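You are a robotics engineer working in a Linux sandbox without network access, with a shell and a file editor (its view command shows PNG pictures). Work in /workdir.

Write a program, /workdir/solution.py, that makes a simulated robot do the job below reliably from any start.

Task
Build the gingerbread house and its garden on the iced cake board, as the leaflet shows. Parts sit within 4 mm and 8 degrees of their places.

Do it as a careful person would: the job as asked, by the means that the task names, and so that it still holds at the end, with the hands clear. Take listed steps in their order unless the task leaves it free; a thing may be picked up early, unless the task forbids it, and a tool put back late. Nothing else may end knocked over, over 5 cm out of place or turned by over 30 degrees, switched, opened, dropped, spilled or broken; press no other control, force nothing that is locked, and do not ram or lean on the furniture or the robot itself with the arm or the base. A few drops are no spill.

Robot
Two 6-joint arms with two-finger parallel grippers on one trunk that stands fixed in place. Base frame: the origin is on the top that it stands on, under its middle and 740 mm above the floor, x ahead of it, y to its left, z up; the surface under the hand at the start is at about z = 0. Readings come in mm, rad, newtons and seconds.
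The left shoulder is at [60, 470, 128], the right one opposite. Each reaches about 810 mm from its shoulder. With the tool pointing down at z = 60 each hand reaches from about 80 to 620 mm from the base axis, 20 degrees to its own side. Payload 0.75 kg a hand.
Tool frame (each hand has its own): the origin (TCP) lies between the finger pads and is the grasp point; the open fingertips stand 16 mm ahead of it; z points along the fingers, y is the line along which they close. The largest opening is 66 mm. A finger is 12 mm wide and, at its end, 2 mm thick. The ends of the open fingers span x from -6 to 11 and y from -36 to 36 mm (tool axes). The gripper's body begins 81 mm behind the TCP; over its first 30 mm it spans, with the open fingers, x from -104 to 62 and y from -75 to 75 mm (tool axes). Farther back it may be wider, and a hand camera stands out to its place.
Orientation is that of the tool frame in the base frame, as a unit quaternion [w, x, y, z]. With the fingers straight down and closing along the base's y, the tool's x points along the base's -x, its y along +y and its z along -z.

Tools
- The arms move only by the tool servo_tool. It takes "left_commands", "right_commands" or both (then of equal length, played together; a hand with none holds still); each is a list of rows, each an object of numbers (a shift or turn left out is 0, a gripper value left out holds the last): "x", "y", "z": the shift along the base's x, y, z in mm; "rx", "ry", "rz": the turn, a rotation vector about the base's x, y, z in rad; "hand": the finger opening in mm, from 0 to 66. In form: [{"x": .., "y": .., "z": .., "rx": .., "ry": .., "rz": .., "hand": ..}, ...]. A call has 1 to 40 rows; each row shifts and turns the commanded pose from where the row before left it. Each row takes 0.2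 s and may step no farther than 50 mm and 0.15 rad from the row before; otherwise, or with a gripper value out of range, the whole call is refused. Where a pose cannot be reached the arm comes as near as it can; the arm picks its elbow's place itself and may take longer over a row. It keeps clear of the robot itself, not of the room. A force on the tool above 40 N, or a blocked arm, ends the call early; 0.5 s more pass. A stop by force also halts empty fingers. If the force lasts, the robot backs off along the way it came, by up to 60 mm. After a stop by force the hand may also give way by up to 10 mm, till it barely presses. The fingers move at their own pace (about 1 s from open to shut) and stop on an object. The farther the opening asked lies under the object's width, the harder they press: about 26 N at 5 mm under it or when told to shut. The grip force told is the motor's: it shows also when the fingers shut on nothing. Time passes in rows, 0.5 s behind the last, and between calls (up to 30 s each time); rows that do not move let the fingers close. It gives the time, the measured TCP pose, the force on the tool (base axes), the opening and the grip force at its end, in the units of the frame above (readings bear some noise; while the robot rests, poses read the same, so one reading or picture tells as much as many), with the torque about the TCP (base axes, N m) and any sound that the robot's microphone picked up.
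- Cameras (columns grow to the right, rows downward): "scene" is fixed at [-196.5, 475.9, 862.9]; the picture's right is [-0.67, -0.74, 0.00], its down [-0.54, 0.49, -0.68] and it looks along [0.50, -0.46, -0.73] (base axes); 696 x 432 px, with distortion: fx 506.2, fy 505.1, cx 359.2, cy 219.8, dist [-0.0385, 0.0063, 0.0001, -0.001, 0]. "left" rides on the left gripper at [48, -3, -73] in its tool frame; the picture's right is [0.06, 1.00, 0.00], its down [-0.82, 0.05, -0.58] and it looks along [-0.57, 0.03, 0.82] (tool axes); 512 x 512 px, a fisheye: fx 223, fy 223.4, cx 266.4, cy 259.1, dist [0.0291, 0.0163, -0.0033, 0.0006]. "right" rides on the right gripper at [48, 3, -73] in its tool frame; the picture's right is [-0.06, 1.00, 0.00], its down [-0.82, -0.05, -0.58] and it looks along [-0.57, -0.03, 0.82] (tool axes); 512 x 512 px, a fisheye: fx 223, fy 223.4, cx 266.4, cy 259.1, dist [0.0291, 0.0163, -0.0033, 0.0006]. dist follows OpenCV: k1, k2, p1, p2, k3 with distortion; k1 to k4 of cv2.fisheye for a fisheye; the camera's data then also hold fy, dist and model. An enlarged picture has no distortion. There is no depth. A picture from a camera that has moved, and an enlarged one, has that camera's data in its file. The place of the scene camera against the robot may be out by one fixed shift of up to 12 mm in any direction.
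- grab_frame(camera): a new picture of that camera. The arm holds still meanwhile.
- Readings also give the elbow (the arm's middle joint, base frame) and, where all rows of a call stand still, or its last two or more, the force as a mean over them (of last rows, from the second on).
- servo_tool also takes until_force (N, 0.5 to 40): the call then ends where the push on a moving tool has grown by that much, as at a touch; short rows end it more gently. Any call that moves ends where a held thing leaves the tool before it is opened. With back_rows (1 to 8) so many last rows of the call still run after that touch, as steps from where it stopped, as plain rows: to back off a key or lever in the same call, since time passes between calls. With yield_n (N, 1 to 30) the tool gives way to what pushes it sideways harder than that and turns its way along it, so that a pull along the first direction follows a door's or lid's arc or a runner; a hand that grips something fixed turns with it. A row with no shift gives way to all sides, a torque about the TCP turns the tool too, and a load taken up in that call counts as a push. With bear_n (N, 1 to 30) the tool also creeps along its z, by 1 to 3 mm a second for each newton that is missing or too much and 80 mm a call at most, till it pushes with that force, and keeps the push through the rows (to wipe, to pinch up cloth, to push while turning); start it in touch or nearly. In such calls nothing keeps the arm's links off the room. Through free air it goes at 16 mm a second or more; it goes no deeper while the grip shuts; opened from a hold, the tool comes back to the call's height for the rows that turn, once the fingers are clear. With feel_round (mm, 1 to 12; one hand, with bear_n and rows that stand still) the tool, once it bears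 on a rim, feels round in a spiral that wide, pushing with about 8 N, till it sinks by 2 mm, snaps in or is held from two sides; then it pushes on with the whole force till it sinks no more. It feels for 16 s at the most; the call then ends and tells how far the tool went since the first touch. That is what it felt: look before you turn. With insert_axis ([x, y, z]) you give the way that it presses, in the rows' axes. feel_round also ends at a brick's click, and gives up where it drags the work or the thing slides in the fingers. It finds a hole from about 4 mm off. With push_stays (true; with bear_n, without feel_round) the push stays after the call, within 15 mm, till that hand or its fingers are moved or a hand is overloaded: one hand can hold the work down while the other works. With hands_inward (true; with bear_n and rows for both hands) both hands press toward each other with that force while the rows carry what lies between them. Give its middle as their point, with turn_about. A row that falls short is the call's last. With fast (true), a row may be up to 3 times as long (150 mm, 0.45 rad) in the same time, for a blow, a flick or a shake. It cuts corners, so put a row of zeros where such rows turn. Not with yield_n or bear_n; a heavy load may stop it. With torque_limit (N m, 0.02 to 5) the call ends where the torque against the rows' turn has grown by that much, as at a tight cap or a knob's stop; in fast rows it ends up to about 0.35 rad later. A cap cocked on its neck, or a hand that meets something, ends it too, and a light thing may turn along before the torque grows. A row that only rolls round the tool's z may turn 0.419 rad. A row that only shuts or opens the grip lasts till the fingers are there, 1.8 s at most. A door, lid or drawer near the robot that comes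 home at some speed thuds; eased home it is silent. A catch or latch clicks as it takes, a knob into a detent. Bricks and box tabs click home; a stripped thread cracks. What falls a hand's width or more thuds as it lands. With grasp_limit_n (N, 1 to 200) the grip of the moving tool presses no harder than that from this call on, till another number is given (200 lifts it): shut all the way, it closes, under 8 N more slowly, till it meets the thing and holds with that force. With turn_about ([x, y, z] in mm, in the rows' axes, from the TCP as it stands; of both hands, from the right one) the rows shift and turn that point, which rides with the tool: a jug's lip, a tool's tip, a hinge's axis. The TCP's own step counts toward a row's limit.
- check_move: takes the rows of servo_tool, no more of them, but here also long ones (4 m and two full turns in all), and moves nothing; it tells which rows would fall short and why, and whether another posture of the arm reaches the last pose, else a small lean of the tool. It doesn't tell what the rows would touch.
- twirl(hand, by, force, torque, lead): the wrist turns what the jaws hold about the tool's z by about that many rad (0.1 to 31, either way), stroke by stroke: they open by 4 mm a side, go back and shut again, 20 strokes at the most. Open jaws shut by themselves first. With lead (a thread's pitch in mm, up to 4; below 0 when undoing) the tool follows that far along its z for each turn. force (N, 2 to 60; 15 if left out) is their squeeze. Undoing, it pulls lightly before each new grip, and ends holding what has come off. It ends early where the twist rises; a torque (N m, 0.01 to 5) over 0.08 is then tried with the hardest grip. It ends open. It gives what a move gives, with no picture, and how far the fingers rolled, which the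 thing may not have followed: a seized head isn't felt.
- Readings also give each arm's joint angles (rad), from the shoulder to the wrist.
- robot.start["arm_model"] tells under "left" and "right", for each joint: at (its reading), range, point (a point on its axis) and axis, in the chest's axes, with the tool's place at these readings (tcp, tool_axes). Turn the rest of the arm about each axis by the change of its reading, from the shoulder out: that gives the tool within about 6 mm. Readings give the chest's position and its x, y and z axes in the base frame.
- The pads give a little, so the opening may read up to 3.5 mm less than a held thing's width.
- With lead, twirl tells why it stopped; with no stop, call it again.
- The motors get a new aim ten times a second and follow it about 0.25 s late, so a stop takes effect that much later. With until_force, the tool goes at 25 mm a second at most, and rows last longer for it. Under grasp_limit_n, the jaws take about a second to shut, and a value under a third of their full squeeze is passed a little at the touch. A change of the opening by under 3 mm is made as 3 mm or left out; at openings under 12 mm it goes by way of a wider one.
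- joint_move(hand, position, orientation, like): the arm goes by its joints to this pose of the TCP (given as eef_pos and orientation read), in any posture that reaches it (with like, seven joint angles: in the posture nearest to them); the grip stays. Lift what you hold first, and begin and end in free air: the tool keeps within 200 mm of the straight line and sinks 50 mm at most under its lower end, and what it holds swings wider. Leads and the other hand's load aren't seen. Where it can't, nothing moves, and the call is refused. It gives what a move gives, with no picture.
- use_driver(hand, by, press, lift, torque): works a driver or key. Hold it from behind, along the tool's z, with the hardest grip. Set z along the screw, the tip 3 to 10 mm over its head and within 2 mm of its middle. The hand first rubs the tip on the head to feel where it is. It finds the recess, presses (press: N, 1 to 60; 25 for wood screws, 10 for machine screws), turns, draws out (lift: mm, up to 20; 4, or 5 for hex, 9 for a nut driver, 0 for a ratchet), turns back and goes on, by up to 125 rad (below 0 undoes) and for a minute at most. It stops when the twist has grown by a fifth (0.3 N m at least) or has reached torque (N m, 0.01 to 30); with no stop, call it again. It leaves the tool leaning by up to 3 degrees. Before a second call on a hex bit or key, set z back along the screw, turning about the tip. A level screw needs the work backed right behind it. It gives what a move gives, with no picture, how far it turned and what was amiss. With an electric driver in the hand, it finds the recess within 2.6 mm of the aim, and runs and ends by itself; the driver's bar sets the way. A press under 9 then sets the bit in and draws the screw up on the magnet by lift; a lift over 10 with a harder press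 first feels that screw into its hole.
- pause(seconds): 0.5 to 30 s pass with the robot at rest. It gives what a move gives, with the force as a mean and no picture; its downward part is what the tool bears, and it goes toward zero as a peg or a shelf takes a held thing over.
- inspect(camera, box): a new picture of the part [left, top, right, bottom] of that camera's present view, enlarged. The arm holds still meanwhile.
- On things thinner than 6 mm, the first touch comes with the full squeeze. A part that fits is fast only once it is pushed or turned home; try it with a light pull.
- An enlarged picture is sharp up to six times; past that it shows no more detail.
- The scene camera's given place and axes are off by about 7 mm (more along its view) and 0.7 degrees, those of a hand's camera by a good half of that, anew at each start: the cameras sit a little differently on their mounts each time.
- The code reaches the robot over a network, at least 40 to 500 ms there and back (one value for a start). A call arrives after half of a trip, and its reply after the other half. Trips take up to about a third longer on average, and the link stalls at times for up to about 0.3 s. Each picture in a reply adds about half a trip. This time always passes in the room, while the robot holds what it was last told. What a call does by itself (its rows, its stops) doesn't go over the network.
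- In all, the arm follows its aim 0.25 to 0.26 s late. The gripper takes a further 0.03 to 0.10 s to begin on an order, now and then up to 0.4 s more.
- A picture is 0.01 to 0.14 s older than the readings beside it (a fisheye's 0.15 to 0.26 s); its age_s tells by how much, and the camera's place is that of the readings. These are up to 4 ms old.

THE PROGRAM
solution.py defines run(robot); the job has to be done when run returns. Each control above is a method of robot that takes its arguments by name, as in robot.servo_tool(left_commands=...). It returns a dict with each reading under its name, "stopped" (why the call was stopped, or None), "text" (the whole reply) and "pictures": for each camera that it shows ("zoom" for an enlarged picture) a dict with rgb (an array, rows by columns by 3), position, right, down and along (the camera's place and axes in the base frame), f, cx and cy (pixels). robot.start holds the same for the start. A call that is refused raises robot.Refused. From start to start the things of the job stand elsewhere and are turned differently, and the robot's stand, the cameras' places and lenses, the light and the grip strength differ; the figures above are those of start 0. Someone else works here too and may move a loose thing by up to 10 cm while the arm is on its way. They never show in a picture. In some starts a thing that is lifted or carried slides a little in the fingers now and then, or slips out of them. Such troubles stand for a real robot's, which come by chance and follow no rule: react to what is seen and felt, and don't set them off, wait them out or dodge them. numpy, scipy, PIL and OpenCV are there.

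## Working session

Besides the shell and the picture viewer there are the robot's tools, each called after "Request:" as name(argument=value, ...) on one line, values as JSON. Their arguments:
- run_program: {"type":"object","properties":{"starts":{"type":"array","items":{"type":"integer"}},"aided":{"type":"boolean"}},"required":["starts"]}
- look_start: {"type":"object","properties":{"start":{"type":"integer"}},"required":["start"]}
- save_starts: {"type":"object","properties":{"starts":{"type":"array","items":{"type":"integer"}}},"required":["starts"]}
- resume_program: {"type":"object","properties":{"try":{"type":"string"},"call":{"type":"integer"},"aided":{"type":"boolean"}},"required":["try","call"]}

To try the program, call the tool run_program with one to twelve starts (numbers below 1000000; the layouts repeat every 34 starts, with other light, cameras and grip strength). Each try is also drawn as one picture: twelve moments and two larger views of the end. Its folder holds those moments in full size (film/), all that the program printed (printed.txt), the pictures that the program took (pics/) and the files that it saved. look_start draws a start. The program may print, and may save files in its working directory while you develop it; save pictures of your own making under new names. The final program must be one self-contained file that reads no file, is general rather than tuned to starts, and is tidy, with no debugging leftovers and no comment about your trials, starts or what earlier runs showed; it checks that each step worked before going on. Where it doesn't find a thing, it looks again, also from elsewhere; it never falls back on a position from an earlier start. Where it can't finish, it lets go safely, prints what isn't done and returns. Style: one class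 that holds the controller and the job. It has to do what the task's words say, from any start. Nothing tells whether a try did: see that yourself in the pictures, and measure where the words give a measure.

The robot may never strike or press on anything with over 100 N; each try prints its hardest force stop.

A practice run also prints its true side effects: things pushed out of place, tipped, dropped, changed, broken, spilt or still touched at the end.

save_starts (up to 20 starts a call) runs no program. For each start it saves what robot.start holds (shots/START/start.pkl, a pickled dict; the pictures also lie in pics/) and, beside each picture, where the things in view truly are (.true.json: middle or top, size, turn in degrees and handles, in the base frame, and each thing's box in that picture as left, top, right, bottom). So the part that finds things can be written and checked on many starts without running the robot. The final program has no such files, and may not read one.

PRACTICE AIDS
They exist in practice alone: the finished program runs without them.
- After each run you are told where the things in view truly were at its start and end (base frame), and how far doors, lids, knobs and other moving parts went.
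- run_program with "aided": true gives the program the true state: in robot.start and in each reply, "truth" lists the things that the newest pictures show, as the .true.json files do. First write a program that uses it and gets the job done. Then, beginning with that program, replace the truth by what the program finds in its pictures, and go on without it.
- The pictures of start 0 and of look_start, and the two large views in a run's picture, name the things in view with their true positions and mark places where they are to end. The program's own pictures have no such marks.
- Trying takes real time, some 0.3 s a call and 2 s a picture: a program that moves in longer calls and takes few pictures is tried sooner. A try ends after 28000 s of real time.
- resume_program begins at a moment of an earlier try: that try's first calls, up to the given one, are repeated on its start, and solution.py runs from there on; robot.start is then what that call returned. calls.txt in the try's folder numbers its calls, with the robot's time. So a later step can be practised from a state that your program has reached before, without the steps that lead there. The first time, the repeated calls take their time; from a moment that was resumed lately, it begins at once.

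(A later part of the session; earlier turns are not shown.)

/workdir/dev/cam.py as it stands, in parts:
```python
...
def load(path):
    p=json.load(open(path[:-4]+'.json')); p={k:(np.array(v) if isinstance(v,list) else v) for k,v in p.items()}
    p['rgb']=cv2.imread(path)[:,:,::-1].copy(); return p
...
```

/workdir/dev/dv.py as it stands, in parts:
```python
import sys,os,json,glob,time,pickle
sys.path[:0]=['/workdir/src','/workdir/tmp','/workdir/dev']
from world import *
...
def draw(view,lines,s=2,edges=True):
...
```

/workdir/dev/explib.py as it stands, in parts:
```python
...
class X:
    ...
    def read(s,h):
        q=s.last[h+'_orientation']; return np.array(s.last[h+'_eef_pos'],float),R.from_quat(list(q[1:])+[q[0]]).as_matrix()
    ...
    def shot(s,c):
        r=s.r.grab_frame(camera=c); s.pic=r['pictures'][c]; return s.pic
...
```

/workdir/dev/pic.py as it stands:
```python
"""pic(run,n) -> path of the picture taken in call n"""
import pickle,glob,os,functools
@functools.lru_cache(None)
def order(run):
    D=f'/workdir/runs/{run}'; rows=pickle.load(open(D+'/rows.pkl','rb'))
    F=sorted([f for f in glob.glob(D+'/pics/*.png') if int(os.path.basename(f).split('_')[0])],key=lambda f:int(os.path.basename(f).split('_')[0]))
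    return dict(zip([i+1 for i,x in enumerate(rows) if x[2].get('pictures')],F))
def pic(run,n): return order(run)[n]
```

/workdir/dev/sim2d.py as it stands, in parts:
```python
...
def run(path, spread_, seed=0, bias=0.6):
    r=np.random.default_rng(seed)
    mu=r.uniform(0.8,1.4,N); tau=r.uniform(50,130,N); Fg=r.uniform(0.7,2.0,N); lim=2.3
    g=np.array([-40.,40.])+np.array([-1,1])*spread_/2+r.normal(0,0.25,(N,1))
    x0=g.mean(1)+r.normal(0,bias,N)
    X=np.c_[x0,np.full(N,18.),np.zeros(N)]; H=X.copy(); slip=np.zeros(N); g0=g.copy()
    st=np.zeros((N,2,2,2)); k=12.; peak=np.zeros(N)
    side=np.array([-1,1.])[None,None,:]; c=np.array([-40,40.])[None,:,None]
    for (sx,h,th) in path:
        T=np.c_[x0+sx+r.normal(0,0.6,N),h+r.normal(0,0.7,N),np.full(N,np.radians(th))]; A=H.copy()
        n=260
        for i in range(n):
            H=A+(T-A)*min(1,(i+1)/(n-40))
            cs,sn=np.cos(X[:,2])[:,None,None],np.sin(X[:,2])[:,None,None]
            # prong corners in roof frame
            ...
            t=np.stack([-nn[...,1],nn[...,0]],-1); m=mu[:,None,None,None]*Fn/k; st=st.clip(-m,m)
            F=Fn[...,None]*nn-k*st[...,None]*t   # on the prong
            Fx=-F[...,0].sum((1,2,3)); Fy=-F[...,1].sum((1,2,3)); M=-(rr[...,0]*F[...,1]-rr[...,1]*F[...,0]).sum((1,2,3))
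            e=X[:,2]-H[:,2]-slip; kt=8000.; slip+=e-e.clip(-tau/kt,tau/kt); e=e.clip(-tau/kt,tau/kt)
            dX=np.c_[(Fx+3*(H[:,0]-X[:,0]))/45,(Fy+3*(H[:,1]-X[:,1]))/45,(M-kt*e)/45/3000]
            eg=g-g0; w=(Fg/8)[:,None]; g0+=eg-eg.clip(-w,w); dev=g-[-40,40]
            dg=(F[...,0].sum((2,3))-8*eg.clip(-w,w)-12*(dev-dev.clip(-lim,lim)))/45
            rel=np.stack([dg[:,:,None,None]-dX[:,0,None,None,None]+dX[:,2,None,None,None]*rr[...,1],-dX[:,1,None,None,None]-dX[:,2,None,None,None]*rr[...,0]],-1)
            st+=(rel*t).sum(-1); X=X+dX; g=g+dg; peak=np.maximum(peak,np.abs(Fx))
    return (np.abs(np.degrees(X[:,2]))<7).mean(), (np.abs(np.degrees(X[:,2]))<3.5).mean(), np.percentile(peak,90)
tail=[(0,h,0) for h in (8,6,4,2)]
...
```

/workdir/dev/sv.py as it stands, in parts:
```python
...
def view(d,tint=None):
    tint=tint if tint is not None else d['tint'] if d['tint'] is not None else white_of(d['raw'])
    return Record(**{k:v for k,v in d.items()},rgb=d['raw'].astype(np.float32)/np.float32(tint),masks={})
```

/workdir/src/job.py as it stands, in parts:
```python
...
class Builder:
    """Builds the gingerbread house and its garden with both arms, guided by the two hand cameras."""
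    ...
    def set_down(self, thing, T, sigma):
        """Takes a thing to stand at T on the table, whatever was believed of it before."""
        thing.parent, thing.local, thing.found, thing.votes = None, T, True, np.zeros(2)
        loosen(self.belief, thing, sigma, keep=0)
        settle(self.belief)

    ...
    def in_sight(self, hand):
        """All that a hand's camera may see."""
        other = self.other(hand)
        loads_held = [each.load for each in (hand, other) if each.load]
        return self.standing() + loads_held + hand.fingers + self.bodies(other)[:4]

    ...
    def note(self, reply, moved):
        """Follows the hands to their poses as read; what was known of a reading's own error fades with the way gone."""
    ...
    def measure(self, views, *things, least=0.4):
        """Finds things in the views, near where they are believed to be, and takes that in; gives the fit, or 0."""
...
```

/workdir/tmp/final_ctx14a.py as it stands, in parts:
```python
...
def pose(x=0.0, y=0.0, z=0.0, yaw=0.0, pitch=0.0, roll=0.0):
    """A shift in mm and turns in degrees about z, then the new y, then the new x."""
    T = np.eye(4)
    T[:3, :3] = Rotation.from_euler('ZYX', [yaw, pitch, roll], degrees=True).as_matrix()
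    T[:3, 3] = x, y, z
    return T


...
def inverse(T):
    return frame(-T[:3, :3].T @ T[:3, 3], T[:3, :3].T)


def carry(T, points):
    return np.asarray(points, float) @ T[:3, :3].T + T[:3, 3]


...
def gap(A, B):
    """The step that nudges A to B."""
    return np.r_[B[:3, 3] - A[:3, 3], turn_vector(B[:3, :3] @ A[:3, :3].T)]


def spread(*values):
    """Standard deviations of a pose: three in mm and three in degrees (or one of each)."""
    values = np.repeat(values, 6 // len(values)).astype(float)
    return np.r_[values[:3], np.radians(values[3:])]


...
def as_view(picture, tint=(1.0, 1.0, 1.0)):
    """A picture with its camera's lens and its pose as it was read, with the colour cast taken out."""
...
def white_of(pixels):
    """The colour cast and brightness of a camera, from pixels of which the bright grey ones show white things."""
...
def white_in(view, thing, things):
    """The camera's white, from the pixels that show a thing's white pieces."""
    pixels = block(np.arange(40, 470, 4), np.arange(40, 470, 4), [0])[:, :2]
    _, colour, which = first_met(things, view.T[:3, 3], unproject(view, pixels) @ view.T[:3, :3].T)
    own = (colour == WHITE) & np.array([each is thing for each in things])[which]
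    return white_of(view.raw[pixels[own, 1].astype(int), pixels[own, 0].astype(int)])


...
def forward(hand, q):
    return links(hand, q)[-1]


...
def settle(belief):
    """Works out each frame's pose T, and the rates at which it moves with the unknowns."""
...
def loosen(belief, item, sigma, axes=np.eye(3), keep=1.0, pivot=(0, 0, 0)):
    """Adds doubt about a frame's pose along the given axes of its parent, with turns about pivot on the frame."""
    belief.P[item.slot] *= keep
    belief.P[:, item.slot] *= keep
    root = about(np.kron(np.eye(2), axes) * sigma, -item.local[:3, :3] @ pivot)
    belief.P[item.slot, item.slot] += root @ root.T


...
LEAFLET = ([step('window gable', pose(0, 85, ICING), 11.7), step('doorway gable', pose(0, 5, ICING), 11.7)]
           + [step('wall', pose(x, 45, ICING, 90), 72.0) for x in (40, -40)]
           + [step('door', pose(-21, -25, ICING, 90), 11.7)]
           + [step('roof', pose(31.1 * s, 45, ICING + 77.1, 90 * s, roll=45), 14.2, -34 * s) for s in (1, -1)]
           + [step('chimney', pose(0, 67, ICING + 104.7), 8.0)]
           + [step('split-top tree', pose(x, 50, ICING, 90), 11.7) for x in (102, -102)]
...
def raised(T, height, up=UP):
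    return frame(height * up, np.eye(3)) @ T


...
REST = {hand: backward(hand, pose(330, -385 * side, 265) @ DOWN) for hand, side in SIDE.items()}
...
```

View /workdir/tmp/s31f.png

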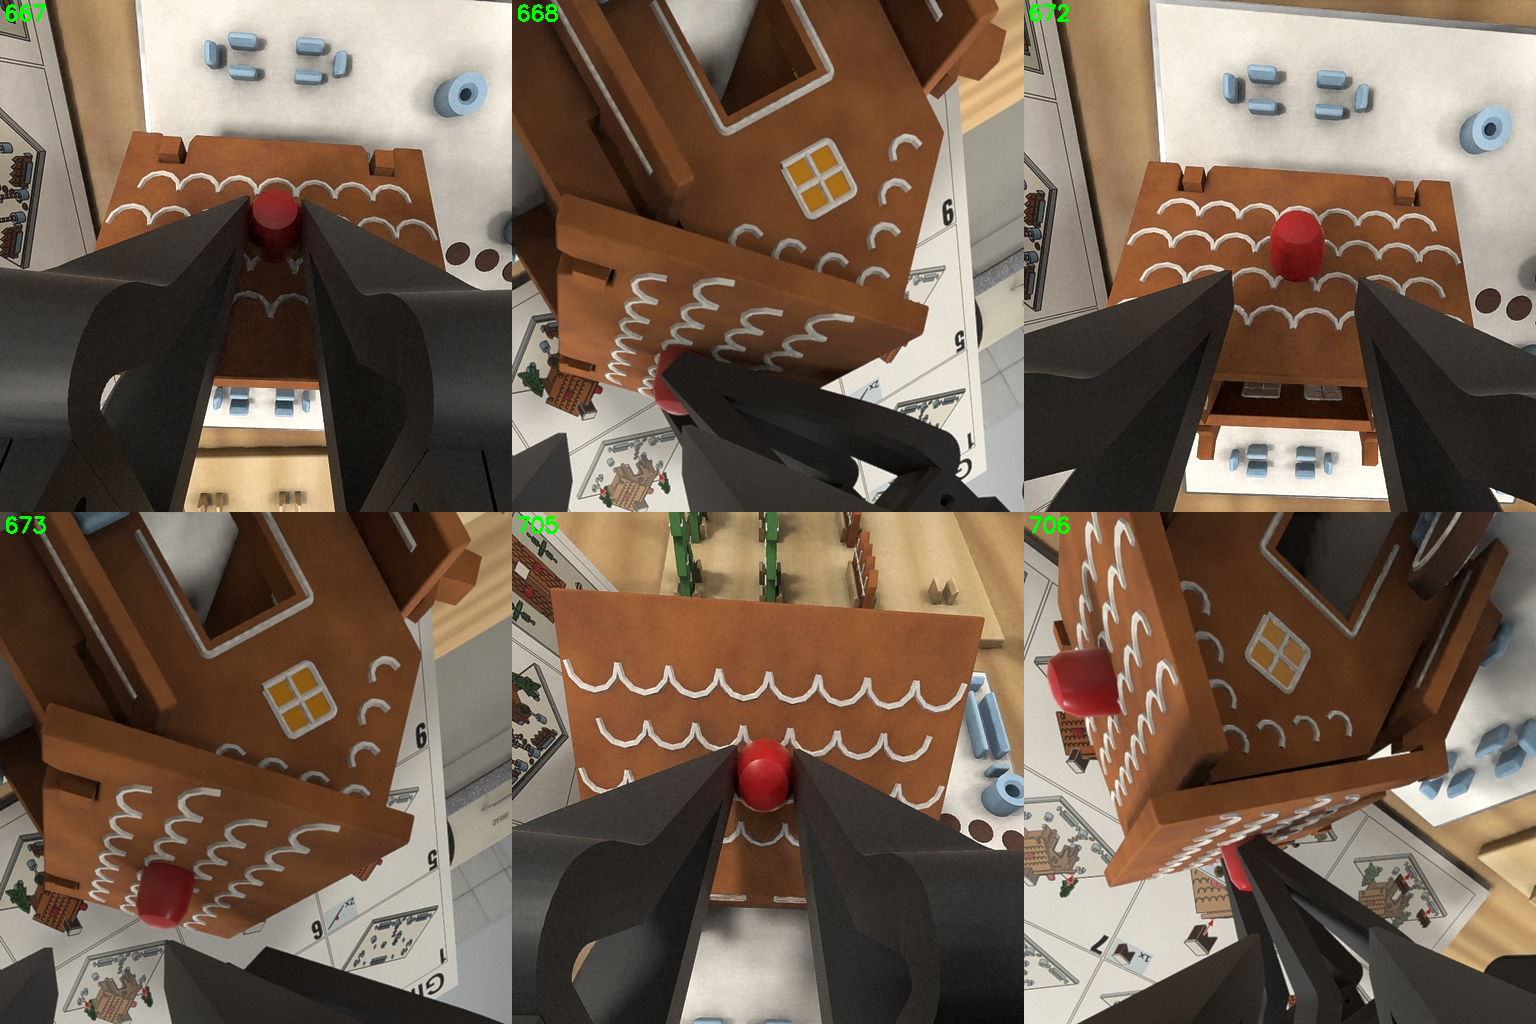

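```bash
cd /workdir && sed -i 's/peak=np.maximum(peak,np.abs(Fx))/peak=np.maximum(peak,np.abs(Fx)); tw=np.maximum(tw,np.abs(np.degrees(X[:,2]-H[:,2])))/; s/peak=np.zeros(N)/peak=np.zeros(N); tw=np.zeros(N)/; s/return (np.abs(np.degrees(X\[:,2\]))<7).mean(), (np.abs(np.degrees(X\[:,2\]))<3.5).mean()/return (tw<9).mean(), (tw<5).mean()/' dev/sim2d.py && (OMP_NUM_THREADS=1 timeout 100 python3 dev/sim2d.py straight zig1.5 zig2.2 box3 > tmp/a.txt &  OMP_NUM_THREADS=1 timeout 100 python3 dev/sim2d.py zig2.2low zig1.5low box2 one2.5 > tmp/b.txt; wait); cat tmp/a.txt tmp/b.txt; cat src/vision.py; sed -n 1,230p src/geo.py | grep -n "^def \|^class "
```

```text
straight ['0.0: 1.00 1.00 2N', '0.0: 1.00 0.99 4N', '3.5: 1.00 0.98 6N', '-3.5: 1.00 0.72 6N']
zig1.5 ['0.0: 1.00 1.00 3N', '0.0: 1.00 0.94 5N', '3.5: 1.00 0.99 5N', '-3.5: 1.00 0.91 5N']
zig2.2 ['0.0: 1.00 1.00 4N', '0.0: 1.00 0.90 7N', '3.5: 1.00 0.99 4N', '-3.5: 1.00 0.95 4N']
box3 ['0.0: 1.00 1.00 6N', '0.0: 1.00 0.94 6N', '3.5: 1.00 1.00 6N', '-3.5: 1.00 1.00 6N']
zig2.2low ['0.0: 1.00 1.00 6N', '0.0: 1.00 0.93 7N', '3.5: 1.00 0.99 6N', '-3.5: 1.00 0.94 6N']
zig1.5low ['0.0: 1.00 1.00 5N', '0.0: 1.00 0.94 6N', '3.5: 1.00 1.00 4N', '-3.5: 1.00 0.91 4N']
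box2 ['0.0: 1.00 1.00 6N', '0.0: 1.00 0.97 6N', '3.5: 1.00 1.00 5N', '-3.5: 1.00 1.00 5N']
one2.5 ['0.0: 1.00 1.00 6N', '0.0: 1.00 1.00 6N', '3.5: 1.00 1.00 5N', '-3.5: 1.00 0.93 6N']
from geo import *

# ---------------------------------------------------------------- pictures

BLUE, WHITE, GINGER, COCOA, GREEN, RED, YELLOW, STRIPED, BLACK, OTHER = range(10)


def as_view(picture, tint=(1.0, 1.0, 1.0)):
    """A picture with its camera's lens and its pose as it was read, with the colour cast taken out."""
    axes = np.stack([picture['right'], picture['down'], picture['along']], 1)
    u, _, v = np.linalg.svd(axes)
    model = picture.get('model', 'pinhole')
    return Record(raw=np.asarray(picture['rgb']), rgb=np.asarray(picture['rgb'], np.float32) / np.float32(tint),
                  read=frame(picture['position'], u @ v), model=model, f=float(picture['f']),
                  fy=float(picture.get('fy', picture['f'])), cx=picture['cx'] - 0.5, cy=picture['cy'] - 0.5,
                  dist=np.array(picture.get('dist', [0.0] * 5), float), masks={})


def white_of(pixels):
    """The colour cast and brightness of a camera, from pixels of which the bright grey ones show white things."""
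    pixels = np.asarray(pixels, float).reshape(-1, 3)
    pale = pixels[(pixels.min(1) > 90) & (pixels.max(1) < 1.3 * pixels.min(1))]
    unclipped = pale[pale.max(1) < 252]
    if len(unclipped) < 20:
        return np.ones(3)
    cast_of_light = np.median(unclipped / unclipped[:, 1:2], axis=0)
    return cast_of_light * np.percentile(pale[:, 1], 70) / 215


def ramp(values, low, high):
    return np.clip((values - low) / (high - low), 0, 1)


def likeness(view, colour):
    """How much each pixel looks like one of the kit's colours, from 0 to 1."""
    if colour not in view.masks:
        r, g, b = np.moveaxis(cv2.GaussianBlur(view.rgb, (0, 0), 0.8) + 6, -1, 0)
        warm, deep, top = np.log(r / g), np.log(g / b), np.maximum(r, g)
        view.masks[colour] = {
            BLUE: lambda: ramp(-warm - deep, 0.09, 0.22) * ramp(b, 35, 50),
            WHITE: lambda: ramp(np.abs(warm + deep), 0.36, 0.2) * ramp(np.abs(warm), 0.2, 0.1) * ramp(g, 70, 100),
            GINGER: lambda: ramp(warm, 0.33, 0.48) * ramp(deep, 0.05, 0.2),
            COCOA: lambda: ramp(warm, 0.14, 0.28) * ramp(top, 150, 115) * ramp(warm - deep, -0.08, 0.06),
            GREEN: lambda: ramp(-warm, 0.03, 0.2) * ramp(deep, 0.1, 0.25),
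            RED: lambda: ramp(warm - 1.5 * deep.clip(0), 0.18, 0.42) * ramp(r, 30, 45),
            YELLOW: lambda: ramp(deep - warm, 0.33, 0.6) * ramp(np.abs(warm - 0.25), 0.25, 0.15),
            STRIPED: lambda: ramp(deep, 0.24, 0.12) * ramp(top, 50, 70),
            BLACK: lambda: ramp(top, 85, 60) * ramp(np.abs(warm), 0.22, 0.14) * ramp(np.abs(deep), 0.3, 0.2),
        }[colour]().astype(np.float32)
    return view.masks[colour]


def first_met(things, origin, rays):
    """Depth, colour and thing's number of what each ray meets first."""
    depth, colour, which = np.full(len(rays), np.inf), np.full(len(rays), OTHER), np.full(len(rays), -1)
    for k, thing in enumerate(things):
        d, piece = cast(thing.body, thing.T, origin, rays)
        nearer = d < depth
        depth[nearer], colour[nearer], which[nearer] = d[nearer], thing.body.colours[piece[nearer]], k
    return depth, colour, which


def white_in(view, thing, things):
    """The camera's white, from the pixels that show a thing's white pieces."""
    pixels = block(np.arange(40, 470, 4), np.arange(40, 470, 4), [0])[:, :2]
    _, colour, which = first_met(things, view.T[:3, 3], unproject(view, pixels) @ view.T[:3, :3].T)
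    own = (colour == WHITE) & np.array([each is thing for each in things])[which]
    return white_of(view.raw[pixels[own, 1].astype(int), pixels[own, 0].astype(int)])


def outline(view, thing, things, spacing=4.0, margin=2.5):
    """Points on the visible outline of a thing, with their outward directions and the colours on both sides."""
    eye = view.T[:3, 3]
    points, out, piece = rim(thing.body, thing.T, eye, spacing / view.f)
    world = carry(thing.T, points)
    local = carry(inverse(view.T), world)
    pixels = project(view, local)
    reach = np.linalg.norm(local, axis=1)
    height, width = view.rgb.shape[:2]
    keep = (local[:, 2] > 0.4 * reach) & (pixels > 3).all(1) & (pixels < [width - 4, height - 4]).all(1)
    points, out, piece, world, reach = points[keep], out[keep], piece[keep], world[keep], reach[keep]
    aside = out @ thing.T[:3, :3].T * (reach / view.f)[:, None]
    rays = unit(np.vstack([world, world - margin * aside, world + 0.3 * aside, world + margin * aside]) - eye)
    depth, colour, _ = (a.reshape(4, -1) for a in first_met(things, eye, rays))
    own = thing.body.colours[piece]
    keep = (depth[0] > reach - 0.6) & (colour[1] == own) & (colour[2] == colour[3])
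    keep &= depth[2:].min(0) > reach * (1 - 3 * margin / view.f) - 2
    keep &= (colour[2] != own) | (depth[2] > reach + 6)
    flip = (own == OTHER) & (colour[2] == RED) & (depth[2] < reach + 6)
    keep &= (own != OTHER) | flip
    return Record(view=view, thing=thing, points=points[keep], out=np.where(flip[:, None], -out, out)[keep],
                  inside=np.where(flip, RED, own)[keep], outside=np.where(flip, OTHER, colour[2])[keep])


def in_picture(line):
    """Pixels and outward normals of an outline's points."""
    view = line.view
    T = inverse(view.T) @ line.thing.T
    local = carry(T, line.points)
    pixels = project(view, local)
    along = project(view, local + 0.1 * unit(np.cross(local, line.out @ T[:3, :3].T))) - pixels
    normals = unit(along[:, ::-1] * [1, -1])
    outward = project(view, local + 0.1 * line.out @ T[:3, :3].T) - pixels
    return pixels, normals * np.sign((normals * outward).sum(1))[:, None]


def find_edges(line, reach):
    """Looks along each outline point's normal, up to reach pixels, for the edge of its colour."""
    view, half = line.view, 3
    pixels, normals = in_picture(line)
    count = len(pixels)
    steps = np.arange(-reach - 2 * half, reach + 2 * half + 1)
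    path = pixels[:, None] + steps[:, None] * normals[:, None]
    across = 1.2 * (normals[:, ::-1] * [1, -1])[:, None]
    rgb = sum(sample(view.rgb, path + k * across) for k in (-1, 0, 1)) / 3
    like = np.zeros(path.shape[:2], np.float32)
    for colour in np.unique(line.inside):
        like[line.inside == colour] = sample(likeness(view, colour), path[line.inside == colour])
    dark = sample(likeness(view, BLACK), path)

    def sides(values):
        inner = sum(values[:, half - k:values.shape[1] - half - k] for k in range(1, half + 1)) / half
        return inner, sum(values[:, half + k:values.shape[1] - half + k] for k in range(1, half + 1)) / half

    inner, outer = sides(like)
    mix = rgb - 0.6 * rgb.mean(-1, keepdims=True)
    before, after = sides(mix)
    contrast = np.linalg.norm(before - after, axis=-1)
    step = np.minimum(inner, outer) * ramp(contrast, 2, 14)
    score = np.where((line.inside == line.outside)[:, None], step, inner - outer)
    score = np.where(((line.inside == WHITE) & (line.outside == OTHER))[:, None], np.maximum(score, 0.7 * step), score)
    score = np.nan_to_num(score * np.where((line.outside == BLACK)[:, None], 1, 1 - sides(dark)[1]))[:, half:-half]
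    offsets = steps[2 * half:-2 * half]
    best = np.argmax(score * np.exp(-0.5 * (offsets / (reach + 1.0)) ** 2), axis=1)
    rows = np.arange(count)
    way = unit((before - after)[rows, best + half])
    slope = np.nan_to_num(-np.gradient((mix * way[:, None]).sum(-1), axis=1)).clip(0)
    slope = cv2.GaussianBlur(slope, (5, 1), 0.9) if count else slope
    near = best[:, None] + 2 * half + np.arange(-2, 3)
    peak = near[rows, np.argmax(slope[rows[:, None], near], axis=1)]
    left, middle, right = (slope[rows, peak + k] for k in (-1, 0, 1))
    bend = 2 * middle - left - right
    line.found = (score[rows, best] > 0.35) & (middle >= left) & (middle >= right) & (bend > 1e-3)
    line.offsets = steps[peak] + 0.5 * (right - left) / np.maximum(bend, 1e-3)
    line.targets, line.normals = pixels + line.offsets[:, None] * normals, normals
    return line


def pixel_rates(view, world):
    """How the pixels of points move as the points move along the outer axes."""
    local = carry(inverse(view.T), world)
    return np.stack([project(view, local + 0.05 * axis) - project(view, local - 0.05 * axis)
                     for axis in view.T[:3, :3]], -1) / 0.1


def stencil(view, thing, things, widths=(2, 5, 9), limit=400):
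    """Points just within and just around a thing's outline, with the colour that they have or lack."""
    line = outline(view, thing, things, spacing=3.0)
    keep = line.inside != line.outside
    eye, world = view.T[:3, 3], carry(thing.T, line.points[keep])
    aside = line.out[keep] @ thing.T[:3, :3].T * np.linalg.norm(world - eye, axis=1)[:, None] / view.f
    steps = np.r_[widths, np.negative(widths)]
    points = (world + steps[:, None, None] * aside).reshape(-1, 3)
    colours, within = np.tile(line.inside[keep], len(steps)), np.repeat(steps < 0, len(world))
    met = first_met(things, eye, unit(points - eye))[1]
    chosen = np.nonzero((met == colours) == within)[0]
    chosen = np.random.default_rng(0).permutation(chosen)[:limit]
    within = within[chosen]
    weights = np.where(within, 1 / max(within.sum(), 8), -1 / max((~within).sum(), 8))
    return Record(view=view, points=points[chosen], colours=colours[chosen], weights=weights)


def agreement(marks, moved=None):
    """How well a stencil fits its picture, up to 1; moved holds its points for many poses."""
    pixels = project(marks.view, carry(inverse(marks.view.T), marks.points if moved is None else moved))
    total = np.zeros(pixels.shape[:-2])
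    for colour in np.unique(marks.colours):
        own = marks.colours == colour
        total += np.nan_to_num(sample(likeness(marks.view, colour), pixels[..., own, :])) @ marks.weights[own]
    return total


def lead(view, thing, T, things):
    """Of the pixels that tell a thing at T from one where it is believed: how many more speak for T, and all."""
    pixels = block(np.arange(4, 508, 3), np.arange(4, 508, 3), [0])[:, :2]
    rays, eye = unproject(view, pixels) @ view.T[:3, :3].T, view.T[:3, 3]
    here, there = (np.isfinite(cast(thing.body, each, eye, rays)[0]) for each in (thing.T, T))
    pixels, rays = pixels[here | there].astype(int), rays[here | there]
    here, there = (first_met([each] + [other for other in things if other is not thing], eye, rays)[1]
                   for each in (thing, placed(thing.body, T)))
    colour = thing.body.colours[0]
    tells = (here == colour) != (there == colour)
    votes = np.where(there == colour, 1, -1) * (2 * likeness(view, colour)[pixels[:, 1], pixels[:, 0]] - 1)
    return votes[tells].sum(), tells.sum()
11:def changed(record, **changes):
17:def unit(v):
22:def turn(vector):
27:def turn_vector(matrix):
31:def pose(x=0.0, y=0.0, z=0.0, yaw=0.0, pitch=0.0, roll=0.0):
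39:def frame(position, axes):
45:def inverse(T):
49:def carry(T, points):
53:def nudged(T, step):
58:def gap(A, B):
63:def heading(T): #DEV
67:def spread(*values):
75:def solid(*groups):
104:def squashed(body, share, axis, point):
110:def placed(body, T):
114:def plate(outline, thickness, y=0.0):
119:def block(xs, ys, zs):
123:def lathe(rings, x=0.0, y=0.0, sides=20):
129:def mirrored(clouds):
133:def cast(body, T, origin, rays):
152:def distances(body, points, limit):
163:def clearance(group, others, limit=12.0, floor=0.0):
180:def rim(body, T, eye, step):
200:def project(view, points):
216:def unproject(view, pixels):
224:def sample(image, pixels):
```

Request:
save_starts(starts=[31])

```text
shots/31: start.pkl, pics/000_scene.true.json, pics/000_right.true.json, pics/000_left.true.json
```

```bash
cd /workdir && ls runs/033_start31/pics | grep png | sort -n | awk -F_ '$1<75' | sed 's/.png//; s/_zoom/z/; s/_left/L/; s/_right/R/' | tr '\n' ' '; cat dev/devjob.py dev/main1.py dev/opt.sh dev/mk.sh dev/final.sh; python3 - <<'E'
import json
for t in json.load(open('/workdir/shots/31/pics/000_scene.true.json')) if isinstance(json.load(open('/workdir/shots/31/pics/000_scene.true.json')),list) else json.load(open('/workdir/shots/31/pics/000_scene.true.json')).items():
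    if 'board' in str(t) or 'roof' in str(t): print(str(t)[:300])
E
```

```text
000L 000R 000_scene 006L 008L 011L 014z 018L 020L 023z 030L 034L 040R 043R 045z 050R 052R 055z 060R 063R 067L 070L 072L import pickle,time,traceback,os
NAMES={'gingerbread wall':'wall','gingerbread roof':'roof','split-top tree biscuit':'split-top tree','pointed tree biscuit':'pointed tree','gingerbread fence':'fence','candy cane':'cane','chocolate door biscuit':'door'}
class Count:
    def __init__(s,robot): s.r=robot; s.start=robot.start; s.Refused=robot.Refused; s.n=0; s.pics=0; s.last=robot.start; s.truth=robot.start.get('truth'); s.rows=[]
    def __getattr__(s,n):
        def f(**k):
            r=getattr(s.r,n)(**k); s.n+=1; s.pics+=bool(r.get('pictures')); s.last=r
            if r.get('pictures'): s.truth=r.get('truth')
            s.rows.append((n,k,{a:(b if a!='pictures' else {c:{x:y for x,y in p.items() if x!='rgb'} for c,p in (b or {}).items()}) for a,b in r.items() if a!='text'}))
            return r
        return f
LOG=open('log.txt','w'); T0=time.time()
import faulthandler,signal
def watchdog(seconds):
    faulthandler.dump_traceback_later(seconds+30,exit=True,file=LOG)
    def ring(*a): raise KeyboardInterrupt('watchdog')
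    try: signal.signal(signal.SIGALRM,ring); signal.alarm(seconds)
    except ValueError: pass
np.set_printoptions(precision=2,suppress=True,linewidth=200,legacy='1.25')
def say(self,*a):
    if a[0]=='text':
        a=[l for l in a[1] if l.strip()]
        if not a: return
    print('[%d %ds]'%(self.robot.n,time.time()-T0),*a,file=LOG,flush=True)
def name_of(self,t): return getattr(t,'name','board' if t is self.board else 'finger')
def versus(self,thing):
    """belief minus truth of a part's middle, both taken against the board"""
    tr=self.robot.truth or []; b=[t for t in tr if 'board' in t['name']]
    if b: self.true_board=b[0]
    if not hasattr(thing,'sort') or not hasattr(self,'true_board'): return ''
    B=pose(*self.true_board['centre'][:2],0,self.true_board['yaw']); me=carry(inverse(self.board.T)@thing.T,thing.body.middle)
    c=[(carry(inverse(B),t['centre']),t) for t in tr if NAMES.get(t['name'],t['name'])==thing.name]
    if not c: return ''
    p,t=min(c,key=lambda x:np.linalg.norm(x[0]-me))
    return 'err %s %.1f'%((me-p).round(1),(heading(inverse(self.board.T)@thing.T)-t['yaw']+self.true_board['yaw']+90)%180-90)
def seen(self,views,thing,quality,lines,before):
    g=gap(before,thing.T); 
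    self.say('  see',''.join(v.hand.name[0] for v in views),name_of(self,thing),'q%.2f'%quality,['%d/%d %.2f'%(l.found.sum(),len(l.found),np.median(np.abs(l.offsets[l.found])) if l.found.any() else 9) for l in lines],'moved',g[:3].round(1),np.degrees(g[3:]).round(1),versus(self,thing))
    for v in views:
        if getattr(v,'im',None) is None: v.im=np.ascontiguousarray(v.raw[:,:,::-1])
        ls=[l for l in lines if l.view is v] or [outline(v,thing,self.in_sight(v.hand))]
        for l in ls:
            if not len(l.points): continue
            for k,p in enumerate(in_picture(l)[0]):
                ok=hasattr(l,'found') and l.found[k]
                cv2.circle(v.im,tuple(np.round(p*16).astype(int)),14,(0,220,0) if ok else (255,0,255) if lines else (0,0,255),-1,cv2.LINE_AA,4)
        cv2.imwrite('v%04d%s.jpg'%(v.n,v.hand.name[0]),v.im)
Builder.say=say; Builder.seen=seen
def trace(self): LOG.write(''.join(traceback.format_exc().splitlines(True)[-9:]))
def dump_survey(self,views,guessed):
    self.say('SURVEY',len(views),'views',len(guessed),'found')
    pickle.dump(dict(views=[dict(raw=v.raw,read=v.read,T=v.T,model=v.model,f=v.f,fy=v.fy,cx=v.cx,cy=v.cy,dist=v.dist,tint=v.hand.tint) for v in views],
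        things=[(t.name,t.T,t.found) for t in [self.board]+self.parts],found=[([n for n,k in self.kinds.items() if k is g.sort][0],g.T) for g in guessed]),open('survey%d.pkl'%self.robot.n,'wb'))
Builder.trace=trace; Builder.dump_survey=dump_survey
_way=Builder.way_to
def way_to(self,hand,q,m=14.,d=0):
    w=_way(self,hand,q,m,d)
    if w is None:
        ob=self.obstacles(hand); self.say('NOWAY',m,hand.name,np.degrees(hand.aim).round(),np.degrees(q).round(),[(round(float(leeway(x))),round(clearance(self.bodies(hand,x),ob,40),1)) for x in (hand.aim,q)])
        pickle.dump(dict(hand=hand.name,a=hand.aim,b=q,things=[placed(t.body,t.T) for t in ob],off=hand.arm.local,width=hand.width,load=hand.load and placed(hand.load.body,hand.load.local)),open('noway%d.pkl'%self.robot.n,'wb'))
    return w
Builder.way_to=way_to

import io
def known_of(b):
    K={id(b.robot):('robot',),id(ROOM):('g','ROOM'),id(UNSEEN):('g','UNSEEN'),id(PALM):('g','PALM'),id(b.kinds):('kinds',),id(b.board.body):('board',),id(FINGERS[0]):('f',0),id(FINGERS[1]):('f',1)}
    for n,k in b.kinds.items(): K[id(k)]=('sort',n); K[id(k.body)]=('body',n); K[id(k.holder)]=('holder',n)
    K.pop(id(None),None)
    for v in b.belief.views:
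        for a in ('raw','rgb','masks','im'):
            if hasattr(v,a): K[id(getattr(v,a))]=('none',)
    for t in b.belief.nodes: K[id(t.rates)]=('none',)
    return K
def snap(b,name):
    K=known_of(b)
    class P(pickle.Pickler):
        def persistent_id(s,o): return K.get(id(o))
    os.makedirs('snap',exist_ok=True)
    with open('snap/%s.pkl'%name,'wb') as f: P(f).dump(dict(b.__dict__))
_pic=Builder.picture
def picture(self,hand,points=None):
    v=_pic(self,hand,points); v.n=self.robot.n; v.tint=white_of(v.raw) if hand.tint is None else hand.tint; snap(self,'%04d'%v.n); return v
Builder.picture=picture
def run(robot):
    watchdog(LIMIT); pickle.dump(dict(robot.start),open('start.pkl','wb')); robot=Count(robot); b=Builder(robot)
    if ONLY: LEAFLET[:]=[x for x in LEAFLET if x.name in ONLY]
    try: b.build()
    except BaseException as e:
        traceback.print_exc(file=LOG); print('FAILED',repr(e))
    import resource
    print(sum(p.goal is not None for p in b.parts),'placed',robot.n,'calls',robot.pics,'pics',round(time.time()-T0),'s',resource.getrusage(0).ru_maxrss//1024,'MB'); LOG.flush(); signal.alarm(0); pickle.dump(robot.rows,open('rows.pkl','wb'))
LIMIT=4000
ONLY=None
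#!/bin/bash
# opt.sh "python settings" -> solution.py with the dev hooks
cd /workdir; echo "$1" > tmp/opt.py; dev/mk.sh dev/devjob.py dev/main1.py tmp/opt.py
#!/bin/bash
# mk.sh files... -> solution.py
cd /workdir; cat src/geo.py src/vision.py src/arm.py src/world.py src/kit.py src/plan.py $(ls src/find.py 2>/dev/null) src/job.py "$@" | grep -v -E '^from (geo|vision|arm|kit|find|plan|world|job) import' > solution.py
#!/bin/bash
# final.sh -> solution.py without the dev hooks
cd /workdir; python3 - <<'P'
import re
out=[]
for n in 'head geo vision arm world kit plan find job main'.split():
    L=[l for l in open('src/%s.py'%n).read().split('\n') if not l.endswith('#DEV') and not re.match(r'from (geo|vision|arm|kit|find|plan|world|job) import',l)]
    out.append('\n'.join(L).strip('\n'))
s=out[0]+'\n'+'\n\n\n'.join(out[1:])+'\n'
open('solution.py','w').write(re.sub(r'\n{4,}','\n\n\n',s))
P
('things', [{'name': 'iced cake board', 'centre': [323.0, 12.0, 15.0], 'size': [276.0, 236.0, 30.0], 'yaw': -93.0, 'tilt': 0, 'foot_top_z': [0.0, 30.0], 'box': [310, 169, 432, 278]}, {'name': 'doorway gable', 'centre': [425.0, 392.0, 64.0], 'size': [129.0, 7.0, 108.0], 'yaw': -90.0, 'tilt': 0, 'foot
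```

```bash
cd /workdir && cat > dev/offline.py <<'E'
"""fits things in a final-build run's saved pictures"""
import sys; sys.path[:0]=['/workdir/src','/workdir/dev','/workdir/tmp']
from dv import *
from job import *
class Stub: pass
def builder(run,start):
    r=Stub(); r.start=pickle.load(open('/workdir/shots/%d/start.pkl'%start,'rb')); r.run=run
    Builder.say=lambda *a:None
    def seen(s,views,t,q,lines,before): s.lines+=lines
    Builder.seen=seen
    b=Builder(r); b.lines=[]; return b
def load(b,n,name,width=None):
    f=glob.glob('/workdir/runs/%s/pics/%03d_*.png'%(b.robot.run,n))[0]; shot=json.load(open(f[:-3]+'json')); shot['rgb']=cv2.imread(f)[:,:,::-1]
    hand=b.hands[name]; view=as_view(shot,white_of(shot['rgb']) if hand.tint is None else hand.tint)
    rep={}
    for h in b.hands.values():
        T=view.read@inverse(h.mount) if h is hand else forward(h.name,h.arm.q); x,y,z,w=Rotation.from_matrix(T[:3,:3]).as_quat()
        rep.update({h.name+'_eef_pos':T[:3,3],h.name+'_orientation':[w,x,y,z],h.name+'_width':width if h is hand and width else h.width,h.name+'_ft_force':[0,0,0]})
    b.note(rep,hand); view.camera,view.hand=hand.camera,hand
    b.belief.views=[o for o in b.belief.views if o.hand is not hand]+[view]; settle(b.belief); return view
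def rel(p,goal): g=gap(goal,p.local); return np.r_[g[:3],np.degrees(g[3:])].round(1)
def prongs(b):
    return np.array([[carry(p.local,(x,0,62))[1]-p.goal[1,3] for x in (55,-55)] for p in b.parts[:2]]).round(2).tolist()
E
cat > tmp/off31.py <<'E'
import sys; sys.path[:0]=['/workdir/dev']
from offline import *
b=builder('033_start31',31); b.set_down(b.board,pose(323,12,0,-93),spread(1,1,.3,.1,.1,.7))
for name,ns in (('left',(6,8,11,18,20,30,34)),('right',(40,43,50,52,60,63))):
    h=b.hands[name]
    for k,n in enumerate(ns):
        v=load(b,n,name); q=b.measure([v],b.board,least=.5)
        if k==0: h.tint=white_in(v,b.board,b.in_sight(h)); b.measure([v],*h.fingers,least=.6)
        print(n,round(q,2),end=' ')
    h.arm.q=REST[name]
for p,s in zip(b.parts[:6],LEAFLET):
    p.parent,p.local,p.goal,p.found,p.votes=b.board,s.place,s.place,True,np.zeros(2); loosen(b.belief,p,spread(.7,.7,.2,1.5,.3,1) if p.name!='roof' else spread(1,1),keep=0)
ims=[]
def look(ns,ws,parts):
    b.lines=[]; vs=[load(b,n,h,w) for n,h,w in zip(ns,('left','right'),ws) if n]
    loosen(b.belief,b.board,spread(2,2,0,0,0,.6)); settle(b.belief)
    q=[b.measure([v],b.board,*b.parts[:6]) for v in vs]; b.lines=[]
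    for _ in range(2):
        b.lines=[]
        for p in b.parts[:2]: loosen(b.belief,p,spread(.2,.4,.05,1,.1,.6))
        q2=[b.measure(vs,p,least=.3) for p in parts+b.parts[:2]]
    print(ns,np.round(q+q2,2),'prongs',prongs(b),[rel(p,LEAFLET[b.parts.index(p) if 0 else [x is p for x in b.parts].index(True)].place) for p in parts if p is not b.board])
    ims.extend(draw(v,b.lines,1) for v in vs)
print()
look((672,673),(31,21),[b.board,b.parts[5]])
r=b.parts[6]; s=LEAFLET[6]
def guess(h,tw,up):
    r.parent,r.local,r.found,r.votes=b.board,raised(s.place,h,up)@pose(yaw=tw),True,np.zeros(2); loosen(b.belief,r,spread(2.5,3),keep=0); settle(b.belief)
slope=pose(pitch=45)[:3,2]
for tw in (9,):
  guess(6.5,-tw if 0 else tw,slope); print(carry(r.local,[(40,-41,0),(-40,-41,0)]))
  look((820,821),(31,21),[b.parts[6],b.parts[5]])
  b.hands['right'].arm.q=REST['right']
  look((830,0),(31,21),[b.parts[6],b.parts[5]])
  look((835,0),(31,21),[b.parts[6],b.parts[5]])
cv2.imwrite('tmp/off31.png',np.vstack([np.hstack(ims[:3]),np.hstack(ims[3:6])]))
E
time python3 tmp/off31.py
```

```text
6 0.91 8 0.93 11 0.95 18 0.92 20 0.91 30 0.89 34 0.9 40 0.88 43 0.93 50 0.85 52 0.93 60 0.85 63 0.88 
(672, 673) [0.86 0.68 0.82 0.75 0.78 0.77] prongs [[-0.58, -0.87], [1.57, 0.6]] [array([ 0.5,  0.1,  0.5,  0.3, -0.2,  0.1])]
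[[-50.71  -0.92  71.49]
 [-59.56  78.09  62.64]]
(820, 821) [0.73 0.53 0.59 0.85 0.79 0.68] prongs [[-0.42, -1.33], [0.72, 1.67]] [array([ 4.2,  6.4,  5.1, -8.5, -0.2,  5.6]), array([ 0.5,  0.1,  0.6,  0.3, -0.2, -0. ])]
(830, 0) [0.64 0.43 0.8  0.52 0.62] prongs [[-0.11, -0.93], [0.8, 1.77]] [array([ 4.2,  6.4,  5.1, -8.5, -0.2,  5.6]), array([ 0.6,  0.2,  0.5,  0.3, -0.1, -0. ])]
(835, 0) [0.67 0.49 0.79 0.59 0.74] prongs [[0.12, -0.87], [1.1, 1.86]] [array([ 4.2,  6.5,  5.1, -8.5, -0.2,  5.6]), array([ 0.6,  0.2,  0.5,  0.3, -0.1, -0. ])]
real	0m11.365s
user	0m21.148s
sys	0m0.233s
```

View /workdir/tmp/off31.png

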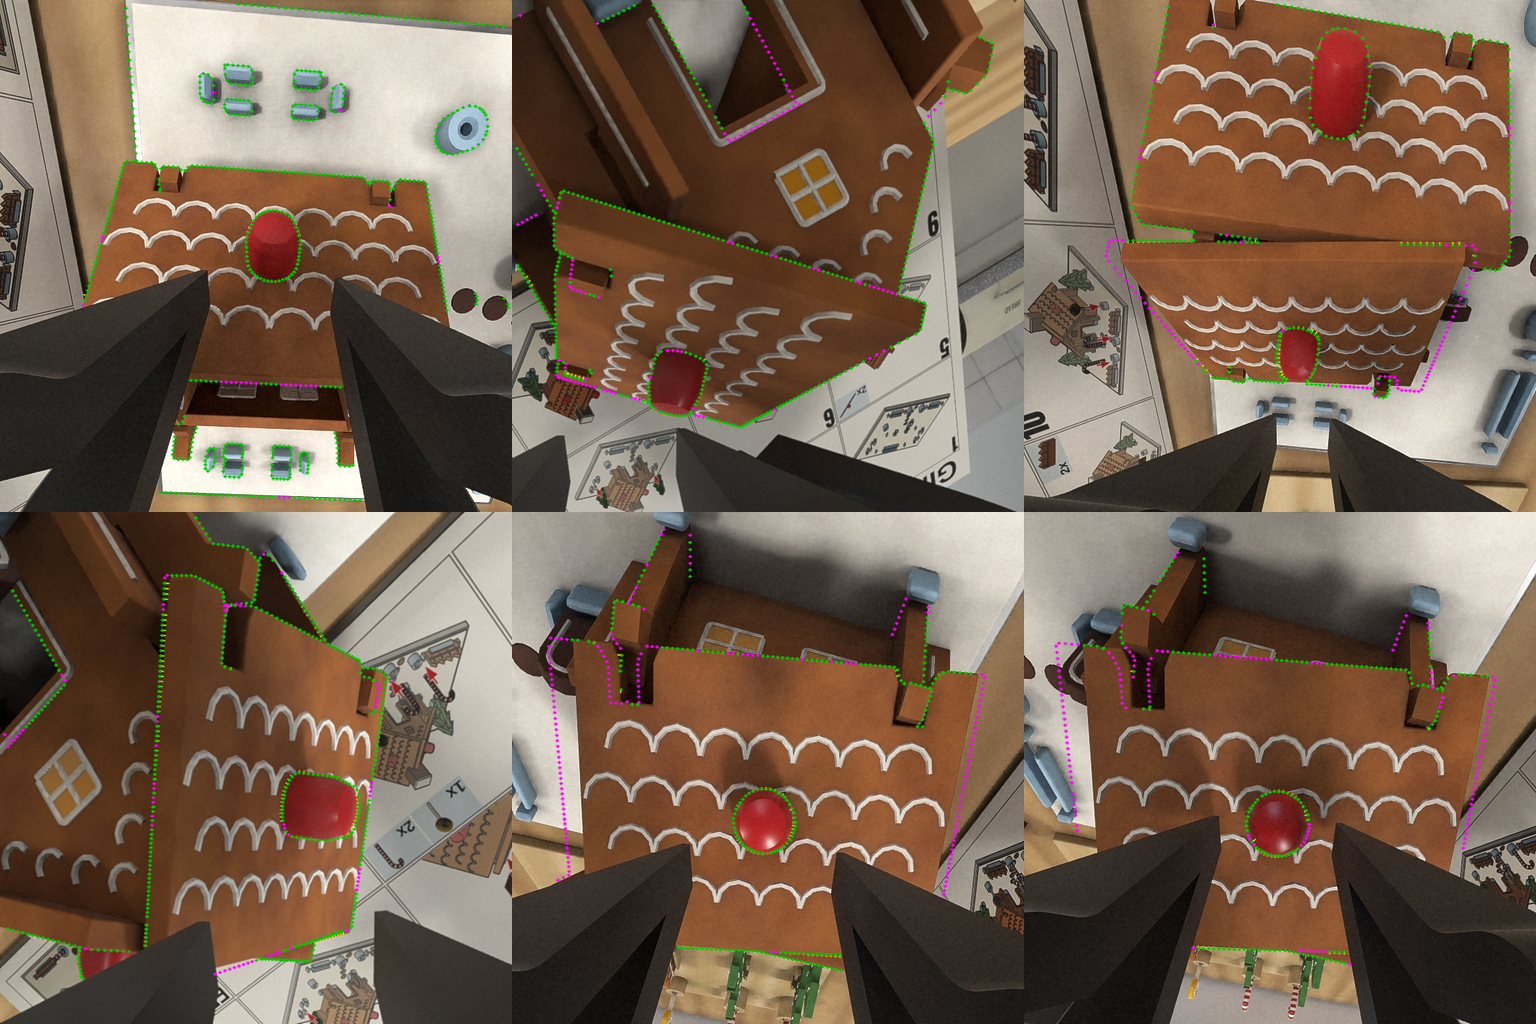

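```bash
cd /workdir; cat dev/snap.py; cat > tmp/roofstat.py <<'E'
import sys,re,glob; sys.path[:0]=['/workdir/dev']
import pickle,numpy as np
class Any:
    pass
class U(pickle.Unpickler):
    def persistent_load(s,p): return p
    def find_class(s,m,n):
        if n=='Record' or m.startswith('sol') or m=='__main__': return Any
        return super().find_class(m,n)
for d in sorted(glob.glob('runs/02[123]_start*')):
    L=open(d+'/log.txt').read().split('\n'); sq=None; out=[]
    for l in L:
        m=re.match(r'\[(\d+) \d+s\]\s+(.*)',l)
        if not m: continue
        n,t=int(m[1]),m[2]
        if t.startswith('squash'): sq=t.split(); sn=n
        if t.startswith('ROOM roof'):
            S=U(open(d+'/snap/%04d.pkl'%sn,'rb')).load(); h=[h for h in S['hands'].values() if h.load][0]
            ax=h.load.local[1,:3]; before=(sq[1],sq[3],sq[5]); phi=np.degrees(np.arctan2(ax[1],ax[0])); phi=(phi+90)%180-90
            g=[p.local for p in S['parts'][:2]]; sp0=(g[0]@[0,0,62,1]-g[1]@[0,0,62,1])[1]; isroof=True
        elif t.startswith('ROOM'): isroof=False
        if t.startswith('DOWN') and isroof: out.append('phi%3.0f %s(%s/%s)>%s sp%.1f h%s'%(phi,*before,sq[1],sp0,t.split()[4]))
        if t.startswith('TROUBLE roof'): out.append('T')
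    print(d[5:],' | '.join(out))
E
python3 tmp/roofstat.py; grep -h "width" runs/0{26,27,28,29,30,31,32}_start25/printed.txt | cut -c1-160 | head -50
```

```text
"""b=load(run,n): the Builder just after the picture of call n, with today's code; draw(b,views,things,out)"""
import sys,pickle,glob,os,functools,types
sys.path[:0]=['/workdir/src','/workdir/dev']
from job import *
import job
from pic import pic
np.set_printoptions(precision=2,suppress=True,linewidth=200,legacy='1.25')
KINDS=make_kinds(); BOARD=board_body()
def raw(run,n):
    try: f=pic(run,n)
    except KeyError: f=(glob.glob(f'/workdir/runs/{run}/v{n:04d}?.jpg') or [None])[0]
    return cv2.imread(f)[:,:,::-1].copy() if f else np.zeros((512,512,3),np.uint8)
def load(run,n):
    class U(pickle.Unpickler):
        def persistent_load(s,k):
            return {'robot':lambda:None,'g':lambda:getattr(job,k[1]),'kinds':lambda:KINDS,'board':lambda:BOARD,'f':lambda:FINGERS[k[1]],'sort':lambda:KINDS[k[1]],
                    'body':lambda:KINDS[k[1]].body,'holder':lambda:KINDS[k[1]].holder,'none':lambda:None}[k[0]]()
    b=Builder.__new__(Builder); b.__dict__.update(U(open(f'/workdir/runs/{run}/snap/{n:04d}.pkl','rb')).load())
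    b.robot=Record(n=n,last={},start=pickle.load(open(f'/workdir/runs/{run}/start.pkl','rb')))
    for v in b.belief.views: v.raw=raw(run,v.n); v.rgb=v.raw.astype(np.float32)/np.float32(v.tint); v.masks={}
    settle(b.belief); return b
Builder.say=lambda s,*a:None
def seen(s,views,thing,quality,lines,before): s.last=(quality,lines,gap(before,thing.T))
Builder.seen=seen
def views(b,k=2): return sorted(b.belief.views,key=lambda v:v.n)[-k:]
def overlay(b,v,things,lines=()):
    im=np.ascontiguousarray(v.raw[:,:,::-1])
    for l in [l for l in lines if l.view is v] or [outline(v,t,b.in_sight(v.hand)) for t in things]:
        if not len(l.points): continue
        for k,p in enumerate(in_picture(l)[0]):
            ok=hasattr(l,'found') and l.found[k]
            cv2.circle(im,tuple(np.round(p*16).astype(int)),14,(0,220,0) if ok else (255,0,255),-1,cv2.LINE_AA,4)
    return im
sys.path.insert(0,'/workdir/tmp')
from montage import montageTraceback (most recent call last):
  File "/workdir/tmp/roofstat.py", line 22, in <module>
    if t.startswith('DOWN') and isroof: out.append('phi%3.0f %s(%s/%s)>%s sp%.1f h%s'%(phi,*before,sq[1],sp0,t.split()[4]))
                                ^^^^^^
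NameError: name 'isroof' is not defined
```

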